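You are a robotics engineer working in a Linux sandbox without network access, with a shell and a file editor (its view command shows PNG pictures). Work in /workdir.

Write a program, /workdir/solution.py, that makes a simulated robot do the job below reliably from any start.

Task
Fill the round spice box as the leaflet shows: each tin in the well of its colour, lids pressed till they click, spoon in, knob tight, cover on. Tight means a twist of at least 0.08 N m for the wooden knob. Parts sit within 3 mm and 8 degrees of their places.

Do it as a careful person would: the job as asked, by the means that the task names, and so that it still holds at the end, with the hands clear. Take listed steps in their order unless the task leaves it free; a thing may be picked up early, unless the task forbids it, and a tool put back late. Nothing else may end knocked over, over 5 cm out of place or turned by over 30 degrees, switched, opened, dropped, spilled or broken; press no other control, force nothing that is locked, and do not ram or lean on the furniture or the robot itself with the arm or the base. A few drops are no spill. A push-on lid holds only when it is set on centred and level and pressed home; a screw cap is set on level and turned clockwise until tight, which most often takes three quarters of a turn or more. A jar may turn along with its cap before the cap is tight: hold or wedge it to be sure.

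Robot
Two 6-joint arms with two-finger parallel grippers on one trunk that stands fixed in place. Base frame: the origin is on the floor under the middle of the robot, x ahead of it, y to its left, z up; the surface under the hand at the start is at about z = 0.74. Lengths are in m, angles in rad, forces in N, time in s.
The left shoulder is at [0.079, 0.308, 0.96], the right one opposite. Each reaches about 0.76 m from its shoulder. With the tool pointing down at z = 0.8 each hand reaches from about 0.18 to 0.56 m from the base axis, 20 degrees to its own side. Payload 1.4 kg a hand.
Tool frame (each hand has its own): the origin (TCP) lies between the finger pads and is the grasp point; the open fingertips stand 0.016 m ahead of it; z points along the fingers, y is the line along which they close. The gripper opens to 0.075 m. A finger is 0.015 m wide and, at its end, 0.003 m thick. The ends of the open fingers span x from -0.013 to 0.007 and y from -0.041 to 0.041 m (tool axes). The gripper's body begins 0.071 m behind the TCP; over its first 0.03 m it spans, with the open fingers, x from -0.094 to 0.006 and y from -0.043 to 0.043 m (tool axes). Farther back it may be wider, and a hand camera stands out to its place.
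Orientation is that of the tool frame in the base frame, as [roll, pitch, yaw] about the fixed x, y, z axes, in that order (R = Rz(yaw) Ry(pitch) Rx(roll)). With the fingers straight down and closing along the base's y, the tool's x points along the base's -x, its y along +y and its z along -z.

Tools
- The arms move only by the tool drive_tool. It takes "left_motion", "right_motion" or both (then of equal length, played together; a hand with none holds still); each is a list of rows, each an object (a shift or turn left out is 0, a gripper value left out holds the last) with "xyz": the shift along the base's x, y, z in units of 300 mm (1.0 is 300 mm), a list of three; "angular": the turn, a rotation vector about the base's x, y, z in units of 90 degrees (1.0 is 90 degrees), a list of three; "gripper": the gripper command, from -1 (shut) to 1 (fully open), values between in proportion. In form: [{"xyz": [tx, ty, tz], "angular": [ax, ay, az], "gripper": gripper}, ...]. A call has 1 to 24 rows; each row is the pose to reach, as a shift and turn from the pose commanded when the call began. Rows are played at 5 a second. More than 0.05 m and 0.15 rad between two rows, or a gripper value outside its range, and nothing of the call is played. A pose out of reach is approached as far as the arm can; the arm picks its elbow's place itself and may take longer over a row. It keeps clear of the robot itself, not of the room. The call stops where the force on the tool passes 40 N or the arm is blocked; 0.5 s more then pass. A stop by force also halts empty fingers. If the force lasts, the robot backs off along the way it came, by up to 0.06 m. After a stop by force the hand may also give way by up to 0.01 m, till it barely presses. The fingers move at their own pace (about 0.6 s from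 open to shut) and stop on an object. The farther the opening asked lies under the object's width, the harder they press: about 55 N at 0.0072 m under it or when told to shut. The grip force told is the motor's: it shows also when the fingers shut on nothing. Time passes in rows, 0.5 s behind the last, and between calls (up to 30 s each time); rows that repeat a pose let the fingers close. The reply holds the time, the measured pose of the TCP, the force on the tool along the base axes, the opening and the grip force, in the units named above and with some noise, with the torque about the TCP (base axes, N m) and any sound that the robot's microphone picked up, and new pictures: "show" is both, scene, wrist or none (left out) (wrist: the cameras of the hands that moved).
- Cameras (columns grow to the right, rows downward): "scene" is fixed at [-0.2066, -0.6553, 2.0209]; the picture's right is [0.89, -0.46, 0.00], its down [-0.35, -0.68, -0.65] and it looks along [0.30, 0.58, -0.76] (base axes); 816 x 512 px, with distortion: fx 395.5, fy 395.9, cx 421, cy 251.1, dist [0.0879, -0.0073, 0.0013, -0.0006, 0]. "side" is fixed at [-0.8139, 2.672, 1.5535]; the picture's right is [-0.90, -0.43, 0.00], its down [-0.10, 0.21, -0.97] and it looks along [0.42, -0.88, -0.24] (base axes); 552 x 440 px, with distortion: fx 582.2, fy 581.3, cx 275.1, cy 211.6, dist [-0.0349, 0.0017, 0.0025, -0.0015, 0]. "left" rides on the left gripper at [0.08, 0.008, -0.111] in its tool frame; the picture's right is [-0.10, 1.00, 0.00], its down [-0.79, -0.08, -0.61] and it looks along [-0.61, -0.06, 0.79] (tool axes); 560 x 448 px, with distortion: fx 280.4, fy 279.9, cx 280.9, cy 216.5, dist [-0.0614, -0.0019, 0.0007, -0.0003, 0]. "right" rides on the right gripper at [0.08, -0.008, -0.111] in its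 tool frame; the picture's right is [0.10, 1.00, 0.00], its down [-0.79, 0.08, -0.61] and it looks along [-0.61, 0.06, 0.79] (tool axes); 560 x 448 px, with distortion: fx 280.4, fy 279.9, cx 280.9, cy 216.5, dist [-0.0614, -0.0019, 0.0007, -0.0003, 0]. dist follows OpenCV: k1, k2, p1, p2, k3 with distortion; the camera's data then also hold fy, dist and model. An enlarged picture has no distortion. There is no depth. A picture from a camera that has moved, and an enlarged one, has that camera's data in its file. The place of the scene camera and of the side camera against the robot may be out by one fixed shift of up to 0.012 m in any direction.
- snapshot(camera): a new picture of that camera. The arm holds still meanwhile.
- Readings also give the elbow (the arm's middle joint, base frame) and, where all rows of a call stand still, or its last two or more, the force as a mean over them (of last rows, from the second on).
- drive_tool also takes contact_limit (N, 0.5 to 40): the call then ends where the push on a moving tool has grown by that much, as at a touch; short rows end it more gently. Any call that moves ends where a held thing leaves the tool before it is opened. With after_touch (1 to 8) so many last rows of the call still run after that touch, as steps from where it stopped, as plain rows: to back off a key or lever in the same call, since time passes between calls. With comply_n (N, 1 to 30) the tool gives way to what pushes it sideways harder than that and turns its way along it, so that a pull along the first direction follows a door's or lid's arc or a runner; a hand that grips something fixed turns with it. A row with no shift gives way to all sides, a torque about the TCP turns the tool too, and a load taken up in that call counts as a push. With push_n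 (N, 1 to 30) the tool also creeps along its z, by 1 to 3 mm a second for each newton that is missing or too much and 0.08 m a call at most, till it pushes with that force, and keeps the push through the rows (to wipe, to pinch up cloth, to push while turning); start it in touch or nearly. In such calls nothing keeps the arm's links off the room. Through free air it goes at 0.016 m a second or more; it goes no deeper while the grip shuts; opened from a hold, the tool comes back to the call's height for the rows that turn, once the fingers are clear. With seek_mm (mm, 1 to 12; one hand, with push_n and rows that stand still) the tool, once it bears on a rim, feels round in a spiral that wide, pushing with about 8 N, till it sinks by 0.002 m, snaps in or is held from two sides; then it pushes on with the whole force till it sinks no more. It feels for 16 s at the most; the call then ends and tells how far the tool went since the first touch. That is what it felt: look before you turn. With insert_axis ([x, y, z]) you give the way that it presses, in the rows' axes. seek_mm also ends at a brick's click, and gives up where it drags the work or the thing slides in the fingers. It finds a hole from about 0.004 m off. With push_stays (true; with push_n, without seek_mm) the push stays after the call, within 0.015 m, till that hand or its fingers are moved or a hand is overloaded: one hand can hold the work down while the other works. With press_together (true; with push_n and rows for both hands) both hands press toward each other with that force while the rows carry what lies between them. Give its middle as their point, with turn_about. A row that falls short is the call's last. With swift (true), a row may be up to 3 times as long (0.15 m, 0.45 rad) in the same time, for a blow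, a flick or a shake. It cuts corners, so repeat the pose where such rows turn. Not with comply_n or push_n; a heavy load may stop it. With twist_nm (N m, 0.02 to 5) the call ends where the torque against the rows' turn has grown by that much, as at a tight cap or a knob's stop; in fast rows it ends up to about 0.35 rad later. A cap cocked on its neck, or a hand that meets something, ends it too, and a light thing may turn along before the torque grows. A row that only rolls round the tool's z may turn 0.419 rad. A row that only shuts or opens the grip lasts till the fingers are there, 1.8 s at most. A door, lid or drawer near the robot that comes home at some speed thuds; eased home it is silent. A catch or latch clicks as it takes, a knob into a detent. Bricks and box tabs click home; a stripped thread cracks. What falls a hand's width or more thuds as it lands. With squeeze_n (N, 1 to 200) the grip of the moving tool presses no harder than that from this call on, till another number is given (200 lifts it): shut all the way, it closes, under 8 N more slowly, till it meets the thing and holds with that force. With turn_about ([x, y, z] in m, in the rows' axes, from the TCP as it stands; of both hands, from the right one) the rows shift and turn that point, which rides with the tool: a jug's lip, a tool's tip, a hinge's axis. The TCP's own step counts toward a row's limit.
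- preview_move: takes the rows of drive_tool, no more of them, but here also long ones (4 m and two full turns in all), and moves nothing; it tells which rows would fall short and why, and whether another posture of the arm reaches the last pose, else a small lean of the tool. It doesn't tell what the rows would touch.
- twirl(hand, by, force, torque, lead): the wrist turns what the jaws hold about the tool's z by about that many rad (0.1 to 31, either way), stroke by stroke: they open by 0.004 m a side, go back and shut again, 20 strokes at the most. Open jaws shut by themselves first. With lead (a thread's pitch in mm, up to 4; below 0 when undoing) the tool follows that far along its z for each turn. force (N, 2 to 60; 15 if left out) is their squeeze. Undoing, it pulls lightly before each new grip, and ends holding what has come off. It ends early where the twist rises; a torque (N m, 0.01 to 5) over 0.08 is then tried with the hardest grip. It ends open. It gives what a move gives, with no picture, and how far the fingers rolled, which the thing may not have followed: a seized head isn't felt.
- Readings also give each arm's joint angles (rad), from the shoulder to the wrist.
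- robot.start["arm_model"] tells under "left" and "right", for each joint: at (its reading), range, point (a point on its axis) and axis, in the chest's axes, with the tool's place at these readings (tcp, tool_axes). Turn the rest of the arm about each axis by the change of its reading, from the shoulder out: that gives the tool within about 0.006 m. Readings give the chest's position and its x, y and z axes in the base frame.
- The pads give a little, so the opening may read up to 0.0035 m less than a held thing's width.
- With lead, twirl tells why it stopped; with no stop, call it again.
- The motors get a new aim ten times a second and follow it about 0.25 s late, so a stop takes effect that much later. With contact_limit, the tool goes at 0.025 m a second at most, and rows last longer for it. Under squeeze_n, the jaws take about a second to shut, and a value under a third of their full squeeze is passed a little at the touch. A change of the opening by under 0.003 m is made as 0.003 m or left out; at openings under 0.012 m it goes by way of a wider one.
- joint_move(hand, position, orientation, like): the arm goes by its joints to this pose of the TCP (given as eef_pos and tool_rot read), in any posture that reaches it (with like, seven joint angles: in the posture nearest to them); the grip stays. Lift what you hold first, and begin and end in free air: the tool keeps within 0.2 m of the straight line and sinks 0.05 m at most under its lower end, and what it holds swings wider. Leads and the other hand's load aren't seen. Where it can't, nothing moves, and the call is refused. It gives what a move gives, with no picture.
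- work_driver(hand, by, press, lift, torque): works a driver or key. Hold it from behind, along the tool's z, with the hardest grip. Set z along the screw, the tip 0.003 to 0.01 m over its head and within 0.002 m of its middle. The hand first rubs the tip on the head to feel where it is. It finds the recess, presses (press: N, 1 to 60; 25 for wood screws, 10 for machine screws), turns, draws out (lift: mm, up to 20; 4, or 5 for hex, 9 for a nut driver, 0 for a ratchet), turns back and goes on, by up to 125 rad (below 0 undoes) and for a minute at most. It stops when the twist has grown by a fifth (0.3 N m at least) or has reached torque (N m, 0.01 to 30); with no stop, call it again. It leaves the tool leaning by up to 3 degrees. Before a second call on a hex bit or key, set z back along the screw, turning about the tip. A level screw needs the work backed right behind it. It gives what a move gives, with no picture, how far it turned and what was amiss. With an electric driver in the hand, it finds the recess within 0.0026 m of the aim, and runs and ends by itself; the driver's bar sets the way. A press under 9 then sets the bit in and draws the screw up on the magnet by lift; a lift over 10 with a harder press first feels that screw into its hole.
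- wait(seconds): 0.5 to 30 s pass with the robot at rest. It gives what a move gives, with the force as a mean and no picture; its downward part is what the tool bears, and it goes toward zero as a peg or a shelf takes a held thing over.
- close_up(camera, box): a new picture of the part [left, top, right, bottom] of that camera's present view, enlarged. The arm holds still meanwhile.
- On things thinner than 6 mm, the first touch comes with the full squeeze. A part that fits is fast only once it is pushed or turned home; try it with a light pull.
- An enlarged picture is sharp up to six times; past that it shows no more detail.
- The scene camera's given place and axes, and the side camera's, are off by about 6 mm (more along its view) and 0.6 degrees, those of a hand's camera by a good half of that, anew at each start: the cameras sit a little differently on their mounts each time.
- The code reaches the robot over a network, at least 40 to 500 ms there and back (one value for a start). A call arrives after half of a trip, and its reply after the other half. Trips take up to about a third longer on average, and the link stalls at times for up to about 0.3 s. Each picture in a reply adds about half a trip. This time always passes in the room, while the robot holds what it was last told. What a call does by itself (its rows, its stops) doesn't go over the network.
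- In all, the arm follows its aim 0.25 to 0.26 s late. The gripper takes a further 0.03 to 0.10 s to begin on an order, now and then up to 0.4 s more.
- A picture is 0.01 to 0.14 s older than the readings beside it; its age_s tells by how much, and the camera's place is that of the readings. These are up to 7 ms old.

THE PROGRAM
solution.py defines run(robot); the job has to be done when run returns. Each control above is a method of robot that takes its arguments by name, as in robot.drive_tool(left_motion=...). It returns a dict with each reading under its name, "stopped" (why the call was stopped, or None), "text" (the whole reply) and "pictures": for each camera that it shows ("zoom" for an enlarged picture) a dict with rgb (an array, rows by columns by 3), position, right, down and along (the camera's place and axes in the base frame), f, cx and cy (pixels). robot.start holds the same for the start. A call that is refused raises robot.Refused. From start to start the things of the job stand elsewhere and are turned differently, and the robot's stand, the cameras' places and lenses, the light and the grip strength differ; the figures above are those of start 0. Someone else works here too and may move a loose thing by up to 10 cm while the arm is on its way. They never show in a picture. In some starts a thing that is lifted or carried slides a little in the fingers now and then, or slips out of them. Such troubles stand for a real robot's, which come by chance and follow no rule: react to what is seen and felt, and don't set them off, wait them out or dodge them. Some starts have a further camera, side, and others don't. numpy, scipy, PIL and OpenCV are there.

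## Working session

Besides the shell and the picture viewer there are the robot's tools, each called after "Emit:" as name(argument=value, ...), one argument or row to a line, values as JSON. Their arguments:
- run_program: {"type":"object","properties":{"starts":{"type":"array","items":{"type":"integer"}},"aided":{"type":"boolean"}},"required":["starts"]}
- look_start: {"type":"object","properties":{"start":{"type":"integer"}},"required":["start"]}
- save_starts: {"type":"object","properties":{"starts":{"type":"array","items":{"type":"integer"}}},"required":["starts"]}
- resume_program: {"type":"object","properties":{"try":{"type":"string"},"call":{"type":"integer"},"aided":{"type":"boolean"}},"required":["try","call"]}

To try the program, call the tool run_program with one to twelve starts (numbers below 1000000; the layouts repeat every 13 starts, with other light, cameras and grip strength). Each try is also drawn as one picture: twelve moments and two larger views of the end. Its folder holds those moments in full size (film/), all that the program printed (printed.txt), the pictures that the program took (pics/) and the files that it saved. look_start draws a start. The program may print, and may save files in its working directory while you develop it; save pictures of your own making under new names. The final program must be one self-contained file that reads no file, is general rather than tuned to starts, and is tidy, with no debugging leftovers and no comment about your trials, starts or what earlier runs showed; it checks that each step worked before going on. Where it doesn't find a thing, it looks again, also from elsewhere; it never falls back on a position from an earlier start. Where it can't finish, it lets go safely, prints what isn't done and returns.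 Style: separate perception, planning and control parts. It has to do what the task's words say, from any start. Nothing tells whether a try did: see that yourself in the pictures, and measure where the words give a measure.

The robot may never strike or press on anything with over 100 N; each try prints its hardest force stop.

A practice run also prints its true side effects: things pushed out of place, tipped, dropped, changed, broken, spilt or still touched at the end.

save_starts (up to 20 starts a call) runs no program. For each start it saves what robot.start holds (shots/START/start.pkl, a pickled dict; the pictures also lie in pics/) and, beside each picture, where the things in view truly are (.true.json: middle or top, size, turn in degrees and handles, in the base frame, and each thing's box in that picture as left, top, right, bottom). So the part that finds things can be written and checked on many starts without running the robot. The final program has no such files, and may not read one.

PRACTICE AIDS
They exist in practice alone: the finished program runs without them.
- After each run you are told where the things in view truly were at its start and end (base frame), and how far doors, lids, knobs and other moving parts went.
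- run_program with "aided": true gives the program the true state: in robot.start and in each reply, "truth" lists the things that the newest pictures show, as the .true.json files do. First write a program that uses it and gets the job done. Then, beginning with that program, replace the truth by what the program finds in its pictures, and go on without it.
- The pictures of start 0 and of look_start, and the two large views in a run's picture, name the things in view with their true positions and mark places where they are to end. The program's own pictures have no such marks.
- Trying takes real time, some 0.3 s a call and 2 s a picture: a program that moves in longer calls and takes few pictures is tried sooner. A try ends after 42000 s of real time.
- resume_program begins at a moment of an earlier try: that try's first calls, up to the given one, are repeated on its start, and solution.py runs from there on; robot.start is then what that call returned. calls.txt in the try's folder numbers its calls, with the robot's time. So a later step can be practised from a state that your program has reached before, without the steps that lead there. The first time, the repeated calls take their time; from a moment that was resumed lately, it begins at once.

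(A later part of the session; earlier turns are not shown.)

```bash
cd /workdir && cat src/30_plan.py
```

```text
# ======================================================================================
# Planning
# ======================================================================================

class Trouble(Exception):
    """A step did not work."""


def nearness(point):
    return np.exp(-(apart(PLACES.T, point) / 0.13) ** 2)


class Scene:
    """What is known of the counter."""

    def __init__(self):
        self.floor = COUNTER
        self.things = []
        self.leaflet = Pose((1, 0, COUNTER))    # out of reach until more is known
        self.views = []     # wide pictures of the counter
        self.vacated = []   # places where parts stood level
        self.misses = []    # grips that failed, each with its place
        self.doubts = np.ones(len(PLACES))  # how much a look at each place is worth

    def without(self, *left_out):
        """The things whose place is known, but for these."""
        return [thing for thing in self.things
                if thing not in left_out and not (thing.seat or thing).lost]

    def apart_from(self, part):
        return self.without() if part is None else self.without(part, *self.fitted(part))

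    def of(self, shape):
        return [thing for thing in self.without() if thing.shape is shape]

    def loose(self, shape):
        return [thing for thing in self.of(shape) if thing.seat is None]

    def count(self, shape):
        """How many of a kind have been seen, lost ones too."""
        return sum(thing.shape is shape for thing in self.things)

    def fitted(self, base):
        return [thing for thing in self.things if thing.seat is base]

    @property
    def box(self):
        return self.things[0]

    def obstacles(self, left_out=None):
        tubes = [thing.tubes(thing.shape.bulk) for thing in self.apart_from(left_out)]
        return Obstacles(np.vstack([np.zeros((0, 6)), *tubes]), self.floor, self.leaflet)

    def explains(self, guess):
        """Whether a known thing is where a part is thought to be seen."""
        return any(apart(guess.middle, thing.middle)
                   < max(thing.shape.radius + guess.shape.radius - 0.02, 0.02)
                   for thing in self.without())

    def enter(self, found):
        """Adds a part that was seen, or takes it for a known one that was moved there."""
        if any(apart(found.pose.p, thing.pose.p) < 0.03 for thing in self.of(found.shape)):
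            return
        kind = [thing for thing in self.things if thing.shape is found.shape]
        movable = [thing for thing in kind if thing.seat is None]
        if found.shape is LID or len(kind) < PARTS[found.shape]:
            self.things.append(found)
            if found.shape is TIN:
                for tin, name in zip(kind + [found], name_colours([t.colour for t in kind + [found]])):
                    tin.name = name
        elif found.shape is TIN and movable:
            gaps = colour_gaps([found.colour], [tin.colour for tin in movable])[0]
            self.move(movable[gaps.argmin()], found.pose)
        elif movable:
            self.move(movable[0], found.pose)

    def lose(self, thing):
        thing.lost = True
        self.doubts += nearness(thing.pose.p)

    def take_up(self, thing):
        if thing.pose.lean < 2 * DEG and thing.seat is None and thing.pose.p[2] < COUNTER + 15 * MM:
            self.vacated.append(thing.pose.p)
        thing.seat = None

    def move(self, thing, pose):
        """Gives a thing a new pose; what is fitted to it goes along."""
        for part in self.fitted(thing):
            part.pose = pose @ thing.pose.inverse() @ part.pose
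        thing.pose, thing.lost = pose, False

    def free_spots(self, thing):
        """Flat places where a part can be put down for a new grip, each with how rough it looks."""
        centre = self.box.pose.p[:2]
        places = grid(centre - (0.18, 0.55), centre + (0.2, 0.55), 0.02, COUNTER + 3 * MM)
        rough = np.r_[roughness(self.views, places), np.full(len(self.vacated), 0.04)]
        places = np.vstack([places, *self.vacated])
        obstacles = self.obstacles(thing)
        gaps = np.minimum(obstacles.fixed_gaps(places),
                          (apart(places.T[:, :, None], obstacles.tubes.T) - obstacles.tubes[:, 3]).min(1))
        keep = (gaps > max(thing.shape.radius, 0.025) + 0.017) & (rough < 0.16)
        return places[keep], rough[keep]


@dataclass
class Obstacles:
    """Upright tubes on the counter, the counter, the leaflet and the robot's own stand."""
    tubes: np.ndarray
    floor: float
    leaflet: Pose

    def fixed_gaps(self, points):
        stand = (points @ STAND[:, :3].T + STAND[:, 3]).max(1)
        posts = apart(np.abs(points.T), ARM_BASE["left"]) - POST
        leaflet = (self.leaflet.local(points) @ LEAFLET[:, :3].T + LEAFLET[:, 3]).max(1) - 8 * MM
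        return np.minimum.reduce([stand, posts, leaflet])

    def gaps(self, points):
        x, y, z = points.T
        gaps = np.minimum(z - self.floor, self.fixed_gaps(points))
        low = np.flatnonzero(z < self.tubes[:, 5].max(initial=0) + 0.03)
        if len(low):
            middle = points[low].mean(0)
            span = apart(points[low].T, middle).max() + 0.03
            near = self.tubes[apart(self.tubes.T, middle) < span + self.tubes[:, 3]]
            radius = np.hypot(x[low, None] - near[:, 0], y[low, None] - near[:, 1])
            beside = np.maximum(radius - near[:, 3], near[:, 2] - radius)
            gaps[low] = np.minimum(gaps[low], np.maximum(beside, z[low, None] - near[:, 5])
                                   .min(1, initial=1.0))
        return gaps

    def room(self, tool, width, load=None):
        """The least gap to the gripper and its load.  Far from the fingertips, gaps count less."""
        skin = gripper_skin(round(width, 3))
        room = np.min(self.gaps(tool.place(skin)) - 0.09 * np.maximum(0, -10 * MM - skin[:, 2]))
        return room if load is None else min(room, self.gaps(tool.place(load)).min())


def joint_room(hand, pose):
    """How far (rad) the arm is from its limits at that pose; below zero if it can't get there."""
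    q = inverse(hand, pose)
    room = np.minimum(q - JOINT_LOW, JOINT_HIGH - q) - JOINT_RESERVE
    wrist = pose.p - pose.R @ TCP_FROM_WRIST
    return min(room.min(), 10 * (apart(wrist, ARM_BASE[hand]) - 0.09))


def tool_axes(azimuth, tilt):
    """Fingers down, then tilted toward the azimuth, with the camera on the side they come from."""
    return turn(azimuth * UP) @ turn((0, -tilt, 0)) @ DOWN


def sweep(hand, start, goal):
    """Poses on an arc round the arm's base, on which the hand turns the way that its joints allow."""
    ends = []
    for pose in (start, goal):
        offset = pose.p - ARM_BASE[hand]
        course = inverse(hand, pose)[0]
        azimuth = course + wrap(heading(pose.R[:, 1]) - np.pi / 2 - course)
        ends.append((np.array([heading(offset), np.hypot(*offset[:2]), offset[2], azimuth]),
                     Pose(R=turn(-azimuth * UP) @ pose.R)))
    (a, lean_a), (b, lean_b) = ends
    count = 2 + int(np.abs((b - a) * (25, 50, 50, 6)).sum())
    poses = []
    for share in np.linspace(0, 1, count):
        course, radius, z, azimuth = a + share * (b - a)
        poses.append(Pose(ARM_BASE[hand] + radius * level(course) + z * UP,
                          turn(azimuth * UP) @ lean_a.toward(lean_b, share).R))
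    return poses


def line(start, goal):
    count = 2 + int(np.linalg.norm(goal.p - start.p) / 0.01)
    return [start.toward(goal, share) for share in np.linspace(0, 1, count)]


def spin(hand, start, pivot, angle, obstacles):
    """Poses that turn the tool about the upright through a point, by the angle or as far as it can."""
    poses = [start]
    for turned in np.linspace(0, angle, 2 + int(abs(angle) / (5 * DEG)))[1:]:
        pose = Pose(pivot, turn(turned * UP)) @ Pose(-pivot) @ start
        if (joint_room(hand, pose) < min(0, joint_room(hand, poses[-1]))
                or obstacles.room(pose, 50 * MM) < 8 * MM):
            break
        poses.append(pose)
    return poses


def steadied(path):
    """A path of joint angles with the same end, but without the slightest turns back."""
    path = np.array(path)
    for k in range(len(path) - 2, -1, -1):
        path[k] = np.clip(path[k + 1], path[k] - 0.25 * DEG, path[k] + 0.25 * DEG)
    return path


def drawn_in(hand, pose, radius):
    """The pose, shifted toward the arm's base until it is within that radius."""
    return pose.moved(max(0, apart(pose.p, ARM_BASE[hand]) - radius) * level(heading(ARM_BASE[hand] - pose.p)))


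def route(hand, start, goal, obstacles, width, load=None):
    """The shortest clear way between two poses, in legs: up, across (drawn in if need be) and down."""
    farthest = max(apart(pose.p, ARM_BASE[hand]) for pose in (start, goal))
    best_merit, best = -9 * MM, None
    for rise, tuck in sorted(product(np.arange(0, 0.22, 0.01), (0, 0.04, 0.08, 0.13, 0.2)), key=sum):
        height = min(start.p[2], goal.p[2]) + rise
        first, last = (pose.raised(max(0, height - pose.p[2])) for pose in (start, goal))
        near, far = (drawn_in(hand, pose, farthest - tuck) for pose in (first, last))
        across, merit = line(first, near)[:-1] + sweep(hand, near, far)[1:-1] + line(far, last)[1:], 0.0
        for k in np.argsort(np.arange(len(across)) * 0.618 % 1):
            reach = joint_room(hand, across[k]) + 3 * DEG if k else np.inf
            merit = min(merit, 0.1 * reach, obstacles.room(across[k], width, load) - 14 * MM)
            if merit <= best_merit:
                break
        else:
            best_merit, best = merit, (line(start, first), across, line(last, goal))
        if best_merit == 0:
            break
    if best is None:
        raise Trouble(f"no clear way for the {hand} arm")
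    return [leg for leg in best if leg is best[1] or abs(leg[0].p[2] - leg[-1].p[2]) > 0]


def stance(hand, course, radius):
    """A tool pose high above the counter; the course counts outward on the arm's own side."""
    course *= np.sign(ARM_BASE[hand][1])
    return Pose(ARM_BASE[hand] + radius * level(course) + 0.02 * UP,
                tool_axes(course, np.interp(radius, (0.26, 0.42), (0, 20 * DEG))))


def viewpoints(hand, target, distances, obstacles, turns=(0, -35, 35, -70, 70), asides=(0,)):
    """Tool poses in reach from which the camera sees the target beyond the fingertips."""
    course = heading(target - ARM_BASE[hand])
    for distance, twist, tilt, aside in product(distances, turns, (10, 0, 20, 30, -12, 40), asides):
        R = tool_axes(course + twist * DEG, tilt * DEG)
        sight = np.array([-0.27, aside, 1.0])
        pose = Pose(target - R @ (LENS + distance * sight / np.linalg.norm(sight)), R)
        if joint_room(hand, pose) > 2 * DEG and obstacles.room(pose, OPEN) > 25 * MM:
            yield pose


def spread_out(hand, poses, count):
    """Some of the poses whose joint angles differ much, in an order that keeps the way short."""
    if not poses:
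        return []
    joints = np.array([inverse(hand, pose) for pose in poses]) * (1.5, 1, 1, 1, 1.5, 0.6)
    gaps = np.linalg.norm(joints[:, None] - joints, axis=2)
    chosen = [0]
    while len(chosen) < min(count, len(poses)):
        chosen.append(int(gaps[chosen].min(0).argmax()))
    order = [chosen.pop(0)]
    while chosen:
        order.append(chosen.pop(int(gaps[order[-1], chosen].argmin())))
    return [poses[k] for k in order]


TILTS = np.array([15, 8, 22, 0, 28, -10, 34, -20, -30, 40, -40, 46, 51, 55, 59]) * DEG
TUMBLE = 80 * DEG                       # how far one grip can turn a part over
REACHING, RELEASING = 16 * MM, 7 * MM   # how much wider than a part the fingers open


@dataclass
class Hold:
    """How a kind of part is gripped and fitted."""
    height: float       # of the pinch over the part's foot
    width: float        # across the pinch
    squeeze: float
    weight: float
    depth: float        # how far the part goes into its seat
    hover: float        # how high over its seat it is brought first
    lean: float = 2 * DEG   # how level it has to go in
    yaws: tuple = tuple(np.arange(0, 360, 10) * DEG)        # turns about its axis to take it at
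    tilts: tuple = tuple(TILTS[np.abs(TILTS) < 35 * DEG])   # tilts to fit it at


HOLDS = {TIN: Hold(34 * MM, 50 * MM, 35, 0.6, 24 * MM, 48 * MM),
         LID: Hold(17.5 * MM, 15 * MM, 200, 0.2, 5 * MM, 29 * MM),
         SPOON: Hold(53 * MM, 5.5 * MM, 25, 0.0, 24 * MM, 48 * MM,
                     yaws=tuple(np.arange(-30, 31, 10) * DEG)),
         KNOB: Hold(21 * MM, 30 * MM, 30, 0.1, 11 * MM, 35 * MM,
                    tilts=tuple(np.array([15, 22, 28, 34]) * DEG)),
         COVER: Hold(72 * MM, 30 * MM, 200, 2.0, 8 * MM, 58 * MM, lean=1.2 * DEG)}


class Grip(NamedTuple):
    """A way to hold a part: the hand, its tilt against the part's axis, and the side it comes from."""
    hand: str
    tilt: float
    side: float = 0.0

    def in_hand(self, shape):
        """The pose of the part in the tool frame."""
        R = tool_axes(self.side, self.tilt).T
        return Pose(PINCH - R @ (HOLDS[shape].height * UP), R)


def grips(shape, tilts, lean=0.0):
    """The grips on a part that leans so far in which the tool has those tilts."""
    leans = (lean, -lean) if lean > TOPPLED else (0.0,)
    sides = (0.0, np.pi) if shape.has_yaw else (0.0,)
    return [Grip(hand, wrap(tilt + lean), side)
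            for hand, tilt, lean, side in product(ARM_BASE, tilts, leans, sides)]


def best_tool(hand, shape, pose, in_hand, obstacles, fitting=False, near=None):
    """The best tool pose that takes or fits a part at that pose, up to a yaw, and its merit."""
    hold, best_merit, best = HOLDS[shape], -np.inf, None
    for yaw in (0.0,) if fitting and shape.has_yaw else hold.yaws:
        tool = pose @ Pose(R=turn(yaw * UP)) @ in_hand.inverse()
        reach = min(joint_room(hand, tool),
                    joint_room(hand, tool.raised(max(hold.hover, 0.04))) + 3 * DEG)
        if reach < 0:
            continue
        joints = inverse(hand, tool) / DEG
        merit = (0.4 * min(reach / DEG, 12) - 0.15 * max(abs(joints[0]) - 55, 0)
                 - 0.07 * max(58 - joints[2], 0) - 0.03 * sum(abs(joints[4:])))
        if shape.has_yaw:
            merit -= 0.1 * abs(yaw) / DEG
        if near is not None:
            merit -= 0.1 * np.linalg.norm(turn_of(tool.R @ near.R.T)) / DEG
        if merit + 9 > best_merit:
            width = hold.width + (RELEASING if fitting else REACHING)
            room = obstacles.room(tool.raised(6 * MM), width) / MM
            hidden = behind_hulls(pose.place(shape.skin[::3]), tool.place(LENS) + 0.045 * UP, [STAND])
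            merit += min(room, 9) - 2 * max(0, 4 - room) - 20 * hidden.mean()
            if room > 1 and merit > best_merit:
                best_merit, best = merit, tool
    return best_merit, best


def plan_grip(scene, thing, seat):
    """The grip to take a part with, and the pose to regrip it at if no grip suits both how it lies
    and its seat.  A toppled part is stood up, or else turned so that the next grip can do that."""
    shape, obstacles = thing.shape, scene.obstacles(thing)
    obstacles.floor = min(obstacles.floor, shape.lowest(thing.pose))

    def merits(pose, candidates, fitting=False):
        rated = {}
        for grip in candidates:
            if abs(abs(grip.tilt) - pose.lean) < TILTS.max() + 2 * DEG:
                merit, tool = best_tool(grip.hand, shape, pose, grip.in_hand(shape), obstacles, fitting)
                if tool is not None:
                    rated[grip] = merit - 0.004 * (math.asin(-tool.R[2, 0]) / DEG - 13) ** 2
        return rated

    def best_of(first, second):
        return max(((first[grip] + second[grip], grip) for grip in first if grip in second),
                   default=(-np.inf, None))

    def onward(pose, place):
        """The merit of the next grip, once the part rests in that pose."""
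        if pose.lean < TOPPLED:
            return best_of(merits(pose, fitting), fitting)[0]
        again = merits(pose, grips(shape, TILTS, pose.lean))
        return max(best_of(again, merits(spot, again))[0]
                   for spot in shape.restings(place, max(0, pose.lean - TUMBLE)))

    lean = thing.pose.lean
    taking = merits(thing.pose, grips(shape, TILTS, lean))
    missed = [grip for grip, place in scene.misses if apart(place, thing.pose.p) < 15 * MM]
    taking = {grip: merit - 8 * missed.count(grip) for grip, merit in taking.items()}
    fitting = merits(seat, grips(shape, HOLDS[shape].tilts), fitting=True)
    if not taking or not fitting:
        raise Trouble(f"the {thing} or its seat is out of reach")
    if grip := best_of(taking, fitting)[1]:
        return grip, None
    places, rough = scene.free_spots(thing)
    costs = 60 * rough + 8 * (apart(places.T, thing.pose.p) + apart(places.T, seat.p))
    for goal in (max(0, lean - TUMBLE), lean) if lean > TOPPLED else (0,):
        options = []
        spots = ((k, spot) for k in np.argsort(costs) for spot in shape.restings(places[k], goal))
        for k, spot in islice(spots, 1000):
            merit, grip = best_of(taking, merits(spot, taking))
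            if grip and (merit := merit + onward(shape.settled(spot), places[k])) > -np.inf:
                options.append((merit - costs[k], (grip, spot)))
            if len(options) == (24 if goal else 6):
                break
        if options:
            return max(options, key=lambda option: option[0])[1]
    raise Trouble(f"no spot to regrip the {thing} at")


def plan_drag(scene, hand, lid):
    """The first and last tool pose that draw a lid toward the arm, with the shut fingertips hooked behind
    its stud.  The hand is rolled on its side, in which way it reaches farthest."""
    obstacles = scene.obstacles(lid)
    for twist, tilt, roll in product((0, -8, 8, -16, 16, -24, 24), range(48, 69, 4), (90, -90)):
        course = heading(lid.pose.p - ARM_BASE[hand]) + twist * DEG
        R = tool_axes(course, tilt * DEG) @ turn(roll * DEG * UP)
        first = Pose(lid.pose.p + (13 * level(course) + 20 * UP - 16 * R[:, 2]) * MM, R)
        last, load = first.moved(-0.07 * level(course)), first.local(lid.pose.place(LID.skin))
        if (min(joint_room(hand, first), joint_room(hand, first.raised(0.03))) > 6 * DEG
                and all(obstacles.room(pose.raised(12 * MM), 0, load) > 5 * MM for pose in line(first, last))):
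            return first, last
    raise Trouble("a lid is out of reach")


def resting_place(scene, hand, thing, in_hand):
    """The pose on the nearest flat spot in which that hand can put down what it holds."""
    places, rough = scene.free_spots(thing)
    shape, obstacles = thing.shape, scene.obstacles(thing)
    for k, lean in product(np.argsort(60 * rough + 16 * apart(places.T, thing.pose.p)), shape.leans):
        for spot in shape.restings(places[k], lean):
            if best_tool(hand, shape, spot, in_hand, obstacles)[0] > 3:
                return spot
    raise Trouble(f"no spot to put the {thing} down")


def best_steps(effect, error, doubts):
    """The joint steps that best remove an error, given how unsure each joint's steps are.

    effect and error are in units of the tolerance."""
    best_cost, best = error @ error, np.zeros(6)
    for used in product(*[(False, True) if np.isfinite(doubt) else (False,) for doubt in doubts]):
        used = np.array(used)
        if used.any():
            part, step = effect[:, used], np.zeros(6)
            step[used] = np.linalg.solve(part.T @ part + np.eye(used.sum()) / (4 * DEG) ** 2,
                                         part.T @ error)
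            cost = (np.sum((error - effect @ step) ** 2) + np.sum((part * doubts[used]) ** 2)
                    + np.sum((0.2 * effect * step) ** 2))
            if cost < best_cost:
                best_cost, best = cost, step
    return best
```

```bash
cd /workdir && cat src/40_arm.py; ls dev runs; cat dev/vis.py dev/spoons.py dev/replan.py
```

```text
# ======================================================================================
# Control
# ======================================================================================

STIFFNESS = np.array([80.0, 80.0, 80.0, 10.0, 10.0, 10.0])      # N m per rad
FRICTION = np.array([0.33, 1.22, 0.88, 0.82, 0.7, 0.68]) * DEG  # how far a joint trails its aim
DROOP = np.array([0.0, 0.1, 0.27, 0.0, 0.0, 0.0]) * DEG
JOG_START = np.array([0.66, 2.1, 1.32, 1.0, 1.05, 1.0]) * DEG   # the least jerk that moves a joint
JOG_GAIN = np.array([0.3, 0.64, 0.55, 0.45, 0.47, 0.5])         # its step for a further jerk
JOG_DOUBT = np.array([0.1, 0.1, 0.22, 0.1, 0.12, 0.12]) * DEG
STILL = np.array([0.03, 0.03, 0.03, 0.06, 0.08, 0.2]) * DEG     # steps too small to be made


def read_pose(readings, hand):
    return Pose(readings[f"{hand}_eef_pos"],
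                Rotation.from_euler("xyz", readings[f"{hand}_tool_rot"]).as_matrix())


def camera_pose(picture):
    axes = np.array([picture["right"], picture["down"], picture["along"]]).T
    return Pose(picture["position"], Rotation.from_matrix(axes).as_matrix())


class Arm:
    """One arm with its camera.  Poses are true ones: readings with the joints' offsets.

    The joints are soft and stick, so each is aimed past its goal by what its friction takes."""

    def __init__(self, robot, hand):
        self.robot, self.hand = robot, hand
        self.readings = robot.start
        self.optics = robot.start["pictures"][hand]
        self.mount = self.finger_mount = self.find_mount()
        self.load, self.in_hand = None, Pose()
        self.motors = inverse(hand, read_pose(robot.start, hand))
        self.offsets, self.ways = np.zeros((2, 6))
        self.learned = np.zeros((2, 6))
        self.jerks = np.array([JOG_START, JOG_START])
        self.aim = None
        self.heard = ""

    @property
    def joints(self):
        return self.motors + self.offsets

    @property
    def pose(self):
        return forward(self.hand, self.joints)

    @property
    def weight(self):
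        return 0.0 if self.load is None else HOLDS[self.load.shape].weight

    @property
    def width(self):
        return self.readings[f"{self.hand}_gripper_width"]

    @property
    def twist(self):
        """The torque that is felt against a clockwise turn, with the joints' friction."""
        return self.readings[f"{self.hand}_moment"][2]

    @property
    def is_empty(self):
        return self.width < 1.5 * MM

    # ---- pictures

    def view_of(self, picture):
        return View(picture, self.pose @ self.mount, self.pose, self.width)

    def find_mount(self):
        """The camera's pose on the gripper, corrected by where it sees the open fingers."""
        mount = read_pose(self.readings, self.hand).inverse() @ camera_pose(self.optics)
        fit = fit_fingers(View(self.optics, mount), self.width)
        return fit.pose.inverse() @ mount if fit.match > 0.6 else mount

    @cached_property
    def lookouts(self):
        """Poses high above the counter, each with how surely it shows the places."""
        poses = [stance(self.hand, course * DEG, radius)
                 for course in range(-50, 51, 10) for radius in (0.19, 0.26, 0.34, 0.42)]
        return {pose: clarity(View(self.optics, pose @ self.mount, pose)) for pose in poses}

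    def look(self):
        return self.view_of(self.robot.snapshot(camera=self.hand)["pictures"][self.hand])

    def look_at(self, points, margin=8 * MM):
        """An enlarged picture of the part of the view that holds these points."""
        whole = self.view_of(self.optics)
        pixels = np.clip(whole.pixels(points), 0, whole.size)
        border = margin * whole.scale(np.mean(points, 0))
        share = np.max((np.ptp(pixels, axis=0) + 2 * border) / whole.size)
        if share > 0.9:
            return self.look()
        size = max(share, 1 / 6) * whole.size
        corner = np.clip((pixels.min(0) + pixels.max(0) - size) / 2, 0, whole.size - size)
        reply = self.robot.close_up(camera=self.hand, box=[int(v) for v in (*corner, *(corner + size))])
        return self.view_of(reply["pictures"]["zoom"])

    # ---- calls

    def absorb(self, reply):
        self.readings, self.motors = reply, inverse(self.hand, read_pose(reply, self.hand))
        self.heard += str(reply.get("heard", ""))

    def take_over(self):
        """Makes the present pose the commanded one, when the command is no longer known."""
        self.aim, self.ways = self.motors.copy(), np.zeros(6)
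        pose = forward(self.hand, self.aim)
        self.absorb(self.robot.joint_move(
            hand=self.hand, position=pose.p.tolist(),
            orientation=Rotation.from_matrix(pose.R).as_euler("xyz").tolist(),
            like=list(self.readings[f"{self.hand}_joint angles"])))

    def send(self, aims, **options):
        """Plays joint aims, one a row."""
        for first in range(0, len(aims), 24):
            origin = forward(self.hand, self.aim)
            poses = [forward(self.hand, aim) for aim in aims[first:first + 24]]
            rows = [{"xyz": ((pose.p - origin.p) / 0.3).tolist(),
                     "angular": (turn_of(pose.R @ origin.R.T) / (np.pi / 2)).tolist()}
                    for pose in poses]
            reply = self.robot.drive_tool(**{f"{self.hand}_motion": rows}, **options)
            self.aim = aims[first:first + 24][-1].copy()
            self.absorb(reply)
            if reply["stopped"] or "out of reach" in reply["text"]:
                note("stopped", self.hand, reply["stopped"], reply["text"])  #D
                self.aim = None
                raise Trouble(f"the {self.hand} arm stopped: {reply['stopped'] or 'out of reach'}")

    def paced(self, aims, speed):
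        """Rows that go through joint aims, gently from and to rest, at no more than the speed."""
        poses = [forward(self.hand, aim) for aim in aims]
        rows = np.cumsum([0] + [max(np.linalg.norm(b.p - a.p) / min(speed / 5, 0.045),
                                    np.linalg.norm(turn_of(b.R @ a.R.T)) / min(speed, 0.135), 1e-6)
                                for a, b in zip(poses, poses[1:])])
        pace = np.ones(math.ceil(rows[-1]) + (2 if rows[-1] > 1.5 else 0))
        pace[[0, -1]] = 0.4
        marks = np.cumsum(pace) / pace.sum() * rows[-1]
        return list(np.array([np.interp(marks, rows, joint) for joint in np.transpose(aims)]).T)

    def grip(self, width, squeeze=200):
        if self.aim is None:
            self.take_over()
        rows = [{"gripper": float(np.clip(2 * width / OPEN - 1, -1, 1))}] * 2
        self.absorb(self.robot.drive_tool(**{f"{self.hand}_motion": rows}, squeeze_n=squeeze))

    def open(self, width):
        if abs(width - self.width) > 3 * MM:
            self.grip(width)

    # ---- moves

    def give(self, motors, force, point=None):
        """How far a force at a point of the tool bends the joints."""
        point = forward(self.hand, motors).p if point is None else point
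        return force @ jacobian(self.hand, motors, point)[:3] / STIFFNESS

    def lead(self, motors, ways):
        """How far the aims have to lie from the joints to move them those ways."""
        reach = apart(forward(self.hand, motors).p, ARM_BASE[self.hand])
        friction = FRICTION + np.eye(6)[1] * 2.5 * DEG * (reach - 0.4)
        return (ways * friction - DROOP + self.give(motors, self.weight * UP)
                + np.where(ways > 0, self.learned[1], self.learned[0]))

    def follow(self, legs, speed, free=True, force=0.0, **options):
        """Moves along legs of poses, bearing down with a force.  In free air, it learns the friction
        from where it ends."""
        if self.aim is None:
            self.take_over()
        motors, ways, aim, run, rows = self.motors, self.ways, self.aim, np.zeros(6), []
        for leg in legs:
            aims = [aim]
            for joints in steadied([inverse(self.hand, pose) for pose in leg[1:]]):
                step = joints - self.offsets - motors
                step *= np.abs(step) > STILL
                run = np.where(step * ways < 0, 0, run) + np.abs(step)
                motors, ways = motors + step, np.where(step, np.sign(step), ways)
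                aim = np.where(step, motors + self.lead(motors, ways), aim)
                aims.append(aim + self.give(motors, -force * UP))
            rows += self.paced(aims, speed) + aims[-1:]
        self.send(rows, **options)
        self.ways = ways
        note("follow", self.hand, (self.joints - inverse(self.hand, legs[-1][-1])) / DEG, ways, run / DEG, (self.pose.p - legs[-1][-1].p) / MM)  #D
        if free:
            self.learn(run > 0.6 * DEG)

    def learn(self, slid):
        surprise = self.aim - self.motors - self.lead(self.motors, self.ways)
        for joint in np.flatnonzero(slid & (np.abs(surprise) < 1.2 * DEG)):
            self.learned[int(self.ways[joint] > 0), joint] += 0.25 * surprise[joint]

    def move(self, goal, speed=0.06, free=True):
        self.follow([line(self.pose, goal)], speed, free)

    def correct(self, goal, point, tolerance, dipping=False):
        """One small correction toward a goal, for a point of the tool.  Tells whether none was needed.

        tolerance: in place, in lean and in yaw.  If dipping, a dip is to do the rest of the way."""
        pose, weights = self.pose, 1 / np.array(tolerance)[[0, 0, 0, 1, 1, 2]]
        error = np.r_[goal.place(point) - pose.place(point), turn_of(goal.R @ pose.R.T)]
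        effect = jacobian(self.hand, self.joints, pose.place(point))
        if dipping:
            swing = effect[:, 1] / effect[2, 1]
            error, effect = error - swing * error[2], effect - np.outer(swing, effect[2])
        note("correct", self.hand, error / np.repeat([MM, DEG], 3))  #D
        free = np.minimum(self.motors - JOINT_LOW, JOINT_HIGH - self.motors) > JOINT_RESERVE / 2
        step = best_steps(weights[:, None] * effect, weights * error, np.where(free, JOG_DOUBT, np.inf))
        if np.linalg.norm(weights * error) < 1 or not step.any():
            return True
        self.jog(step * min(1, 1.5 * DEG / np.abs(step[:5]).max(initial=1e-6)))
        return False

    def settle(self, goal, point, tolerance, rounds=4):
        for _ in range(rounds):
            if self.correct(goal, point, tolerance):
                break

    def jog(self, step):
        """Small steps of the joints.  A steady pull would make them jump, so each gets a jerk."""
        ways = np.sign(step)
        side = (ways > 0).astype(int), np.arange(6)
        before, rest = self.motors, self.aim - self.ways * FRICTION
        jerk = ways * self.jerks[side] + step / JOG_GAIN
        self.send([rest, rest + jerk, rest + step, rest + step], swift=True)
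        short = ways * (before + step - self.motors)
        note("jog", self.hand, step / DEG, (self.motors - before) / DEG, jerk / DEG)  #D
        self.jerks[side] += np.clip(0.4 * short / JOG_GAIN, -0.4 * DEG, 0.3 * DEG)
        self.ways = np.zeros(6)

    def resting_aim(self):
        return self.motors - DROOP + self.give(self.motors, self.weight * UP)

    def bear(self, force=0.0, point=PINCH):
        """Takes the strain out of the joints, and bears down on a point of the tool with a force."""
        if self.aim is None:
            self.take_over()
        aim = self.resting_aim() + self.give(self.motors, -force * UP, self.pose.place(point))
        self.send(self.paced([self.aim, aim], 0.08) + [aim] * (2 if force else 1))
        self.ways = np.zeros(6)

    def dip(self, drop):
        """Lowers the tool by the shoulder alone, which is a surer way than by several joints."""
        step = drop / -jacobian(self.hand, self.joints, self.pose.p)[2, 1]
        self.follow([[self.pose, forward(self.hand, self.joints + step * np.eye(6)[1])]], 0.03, False)
dev:
aimlog.py
base.py
boxfit.py
build.py
cal.py
calpics.py
chain.py
cover.py
dbg.py
ed.py
ev.py
filled.py
fing.py
fric.py
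hook.py
kin.py
knobpics.py
leaf.py
leaflets.pkl
lib.py
log.py
map.py
meas.py
mont.py
pics.py
plans.py
plant.pkl
plant.py
play.py
refine.py
replan.py
robust.py
spoons.py
stats.py
stiff.py
t1.py
tumble.py
vis.py
x_body.py
x_dither.py
x_end.py
x_job.py
x_knob.py
x_rest.py
x_survey.py

runs:
002_start0
003_start0
004_start0
005_start0
006_start0
007_start0
008_start0
008_start2
009_start0
009_start10
009_start8
010_start0
011_start12
011_start2
011_start5
011_start8
012_start12
012_start2
012_start8
013_start0
014_start0
015_start0
016_start0
017_start0
018_start0
019_start0
019_start1
020_start1
022_start2
022_start8
023_start2
023_start8
024_start3
024_start4
024_start7
024_start9
025_start16
025_start18
025_start19
025_start20
025_start23
025_start24
026_start13
026_start14
026_start25
026_start36
026_start41
026_start60
027_start112
027_start114
028_start104
028_start105
028_start106
028_start107
028_start108
028_start109
028_start110
028_start111
028_start113
028_start115
028_start116
028_start125
from lib import *
def tool_pose(r,h): return Pose(r[h+'_eef_pos'],Rotation.from_euler('xyz',r[h+'_tool_rot']).as_matrix())
def cam_pose(p): return Pose(p['position'],Rotation.from_matrix(np.array([p['right'],p['down'],p['along']]).T).as_matrix())
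def bgr(v,g=0.7,k=1): 
    im=(255*(v.rgb[:,:,::-1]/255.)**g).astype('uint8')
    return im if k==1 else cv2.resize(im,None,fx=k,fy=k,interpolation=cv2.INTER_CUBIC)
def dots(im,v,pts,al,k=1,flip=False):
    if len(pts)==0: return im
    n=edge_normals(v,pts,al); o,c=nearest_edges(v,pts,n,1.5)
    for u,oo,cc in zip(v.pixels(pts),o,c):
        cv2.circle(im,tuple(int(round(16*((a+.5)*k-.5))) for a in u),14,(0,255,0) if abs(oo)<1 and cc>0.4 else (255,0,255),-1,cv2.LINE_AA,4)
    return im
def label(im,t,y=14): 
    cv2.putText(im,t,(4,y),0,0.45,(0,0,0),3,cv2.LINE_AA); cv2.putText(im,t,(4,y),0,0.45,(255,255,255),1,cv2.LINE_AA); return im
def notes(run): return pickle.load(open(f'/workdir/runs/{run}/notes.pkl','rb'))
def P(d): return Pose(d['p'],d['R'])
def view(run,d):
    n,c=d['view']; f=picfile(run,n,c); p=json.load(open(f+'.json')); p['rgb']=cv2.imread(f+'.png')[:,:,::-1].copy()
    v=View(p,Pose(*d['pose']),d['tool'] and Pose(*d['tool']),d['width']); v.call=d['view']; return v
def truth(k): return json.load(open(f'/workdir/shots/{k%13}/pics/000_left.true.json'))['things']

@cache
def picmap(run):
    calls=[n[0] for n in notes(run) if n[1]=='call' and n[2] in('snapshot','close_up')]
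    files=sorted((f[:-4] for f in glob.glob(f'/workdir/runs/{run}/pics/*.png') if not os.path.basename(f).startswith('000')),key=lambda f:int(os.path.basename(f).split('_')[0]))
    if len(files)!=len(calls): print('picture count differs',len(files),len(calls))
    return dict(zip(calls[::-1],files[::-1]))
def picfile(run,n,c): return f'/workdir/runs/{run}/pics/000_{c}' if n==0 else picmap(run)[n]
SH={s.name:s for s in (BOX,TIN,LID,KNOB,COVER,HOLDER,SPOON)}; SH['leaflet']=Shape('leaflet',[(0,0,0,1,0,1)],[])
def TH(d): return Thing(SH[d['shape']],P(d),d['name'],d['colour'])
def calls(run): return {n[0]:n for n in notes(run) if n[1]=='call'}
def raw(r,h):
    q=np.array(r[h+'_joint angles'])[[0,1,3,4,5,6]]; s=-1 if h=='left' else 1
    return np.array([s*q[0],q[1],q[2],q[3],s*(q[4]-np.pi/2),s*q[5]])
def aims_of(run):
    C=calls(run); cur={}; out={}
    for k in sorted(C):
        n=C[k]
        if n[2]=='joint_move': cur[n[3]['hand']]=Pose(n[3]['position'],Rotation.from_euler('xyz',n[3]['orientation']).as_matrix())
        if n[2]=='drive_tool':
            key=[x for x in n[3] if x.endswith('motion')][0]; h=key[:-7]; o=cur.get(h)
            if o is None: continue
            ps=[o.moved(np.array(r.get('xyz',[0,0,0]))*0.3,np.array(r.get('angular',[0,0,0]))*np.pi/2) for r in n[3][key]]
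            out[k]=(h,inverse(h,o),np.array([inverse(h,p) for p in ps])); cur[h]=ps[-1]
    return out
def restore(run,call):
    import lib
    class U(pickle.Unpickler):
        def persistent_load(s,i): return None if i[0]=='robot' else Exception if i[0]=='refused' else getattr(lib,i[1])
    return U(open(f'/workdir/runs/{run}/ck_{call}.pkl','rb')).load()
import sys; sys.path.insert(0,'/workdir/dev')
from vis import *
np.set_printoptions(precision=1,suppress=True,linewidth=200)
kind=sys.argv[2] if sys.argv[2:] else 'spoon'; SEAT={'spoon':SPOON_SEAT,'cover':COVER_SEAT}[kind]
for run in sorted(os.listdir('/workdir/runs')):
    if run<sys.argv[1] or not os.path.exists(f'/workdir/runs/{run}/notes.pkl'): continue
    N=notes(run); C=calls(run); held=None
    for i,n in enumerate(N):
        if n[1]=='held': held=n
        if n[1]=='gripped': g=n
        if n[1]=='base': base=n
        if n[1]=='calibrate': offs=n[5]
        if n[1]=='dipped' and held[3]['shape']==kind:
            h=g[2]; tool=Pose(*held[2]['tool']); ih=tool.inverse()@P(held[4]); seat=P(base[4])@SEAT
            ih0=P(g[4]).inverse()@P(g[5])
            fr=Pose(seat.p,turn((heading(tool.R[:,1])-np.pi/2)*UP)); fr=Pose(seat.p,turn(turn_between(UP,seat.axis))@fr.R)
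            def at(c):
                t=forward(h,inverse(h,tool_pose(C[c][4],h))+offs[h][0])@ih; return fr.local(t.p)/MM,(t.axis@fr.R)[:2]/DEG
            s=next((m for m in N[i:] if m[1]=='seated'),None)
            print(run[2:].replace('start',''),'tilt %2.0f'%(180-tool.lean/DEG),'pre',fr.local(held[4]['p'])/MM,'dip',at(n[0])[0],'in',*at(n[0]+1),'m %.2f'%s[4]['match'] if s else '')
"""offline planner check on the scenes that runs recorded, with noise"""
import sys; sys.path.insert(0,'/workdir/dev')
from plans import *
def scene_of(run,rng,noise):
    S=[n for n in notes(run) if n[1]=='scene'][0]
    s=Scene(); s.things=[TH(t) for t in S[2] if t['shape']!='leaflet']; s.leaflet=P(S[3]) if S[3:] else Pose(*pickle.load(open('/workdir/dev/leaflets.pkl','rb'))[run])
    for t in s.things: t.pose=t.pose.moved(noise*rng.uniform(-1,1,3)*0.003,noise*rng.uniform(-1,1,3)*DEG)
    return s
def whole(s):
    out=[]; box=s.box; names=['turmeric','mint','cumin','mustard','coriander','chili','salt']
    for w in FILLING:
        t=[t for t in s.loose(TIN) if t.name==names[w]]
        if t: trial(s,t[0],box,WELL_SEATS[w],out)
    for w in FILLING:
        if s.loose(LID):
            l=min(s.loose(LID),key=lambda t:apart(t.pose.p,box.pose.p))
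            if min(apart(b,l.pose.p) for b in ARM_BASE.values())>FARTHEST_GRIP:
                try: ps=plan_drag(s,'left',l); route('left',stance('left',45*DEG,0.22),ps[0].raised(0.03),s.obstacles(),0); out.append(f'!drag {(inverse("left",ps[0])/DEG).round()}'); l.pose=l.pose.moved(ps[-1].p-ps[0].p)
                except Trouble as e: out.append(f'!!drag {e}')
            trial(s,l,box,WELL_SEATS[w]@LID_SEAT,out)
    if s.of(HOLDER):
        sp=Thing(SPOON,Pose(s.of(HOLDER)[0].pose.p,SPOON_SEAT.R),seat=s.of(HOLDER)[0]); s.things.append(sp); trial(s,sp,box,SPOON_SEAT,out)
    c=s.of(COVER)[0]
    if s.of(KNOB): trial(s,s.of(KNOB)[0],c,KNOB_SEAT,out); trial(s,c,box,COVER_SEAT,out)
    return out
if __name__=='__main__':
    rng=np.random.default_rng(0)
    for run in sys.argv[2:]:
        for i in range(int(sys.argv[1])):
            print(run,[o for o in whole(scene_of(run,rng,i>0)) if o[0]=='!'],flush=True)
```

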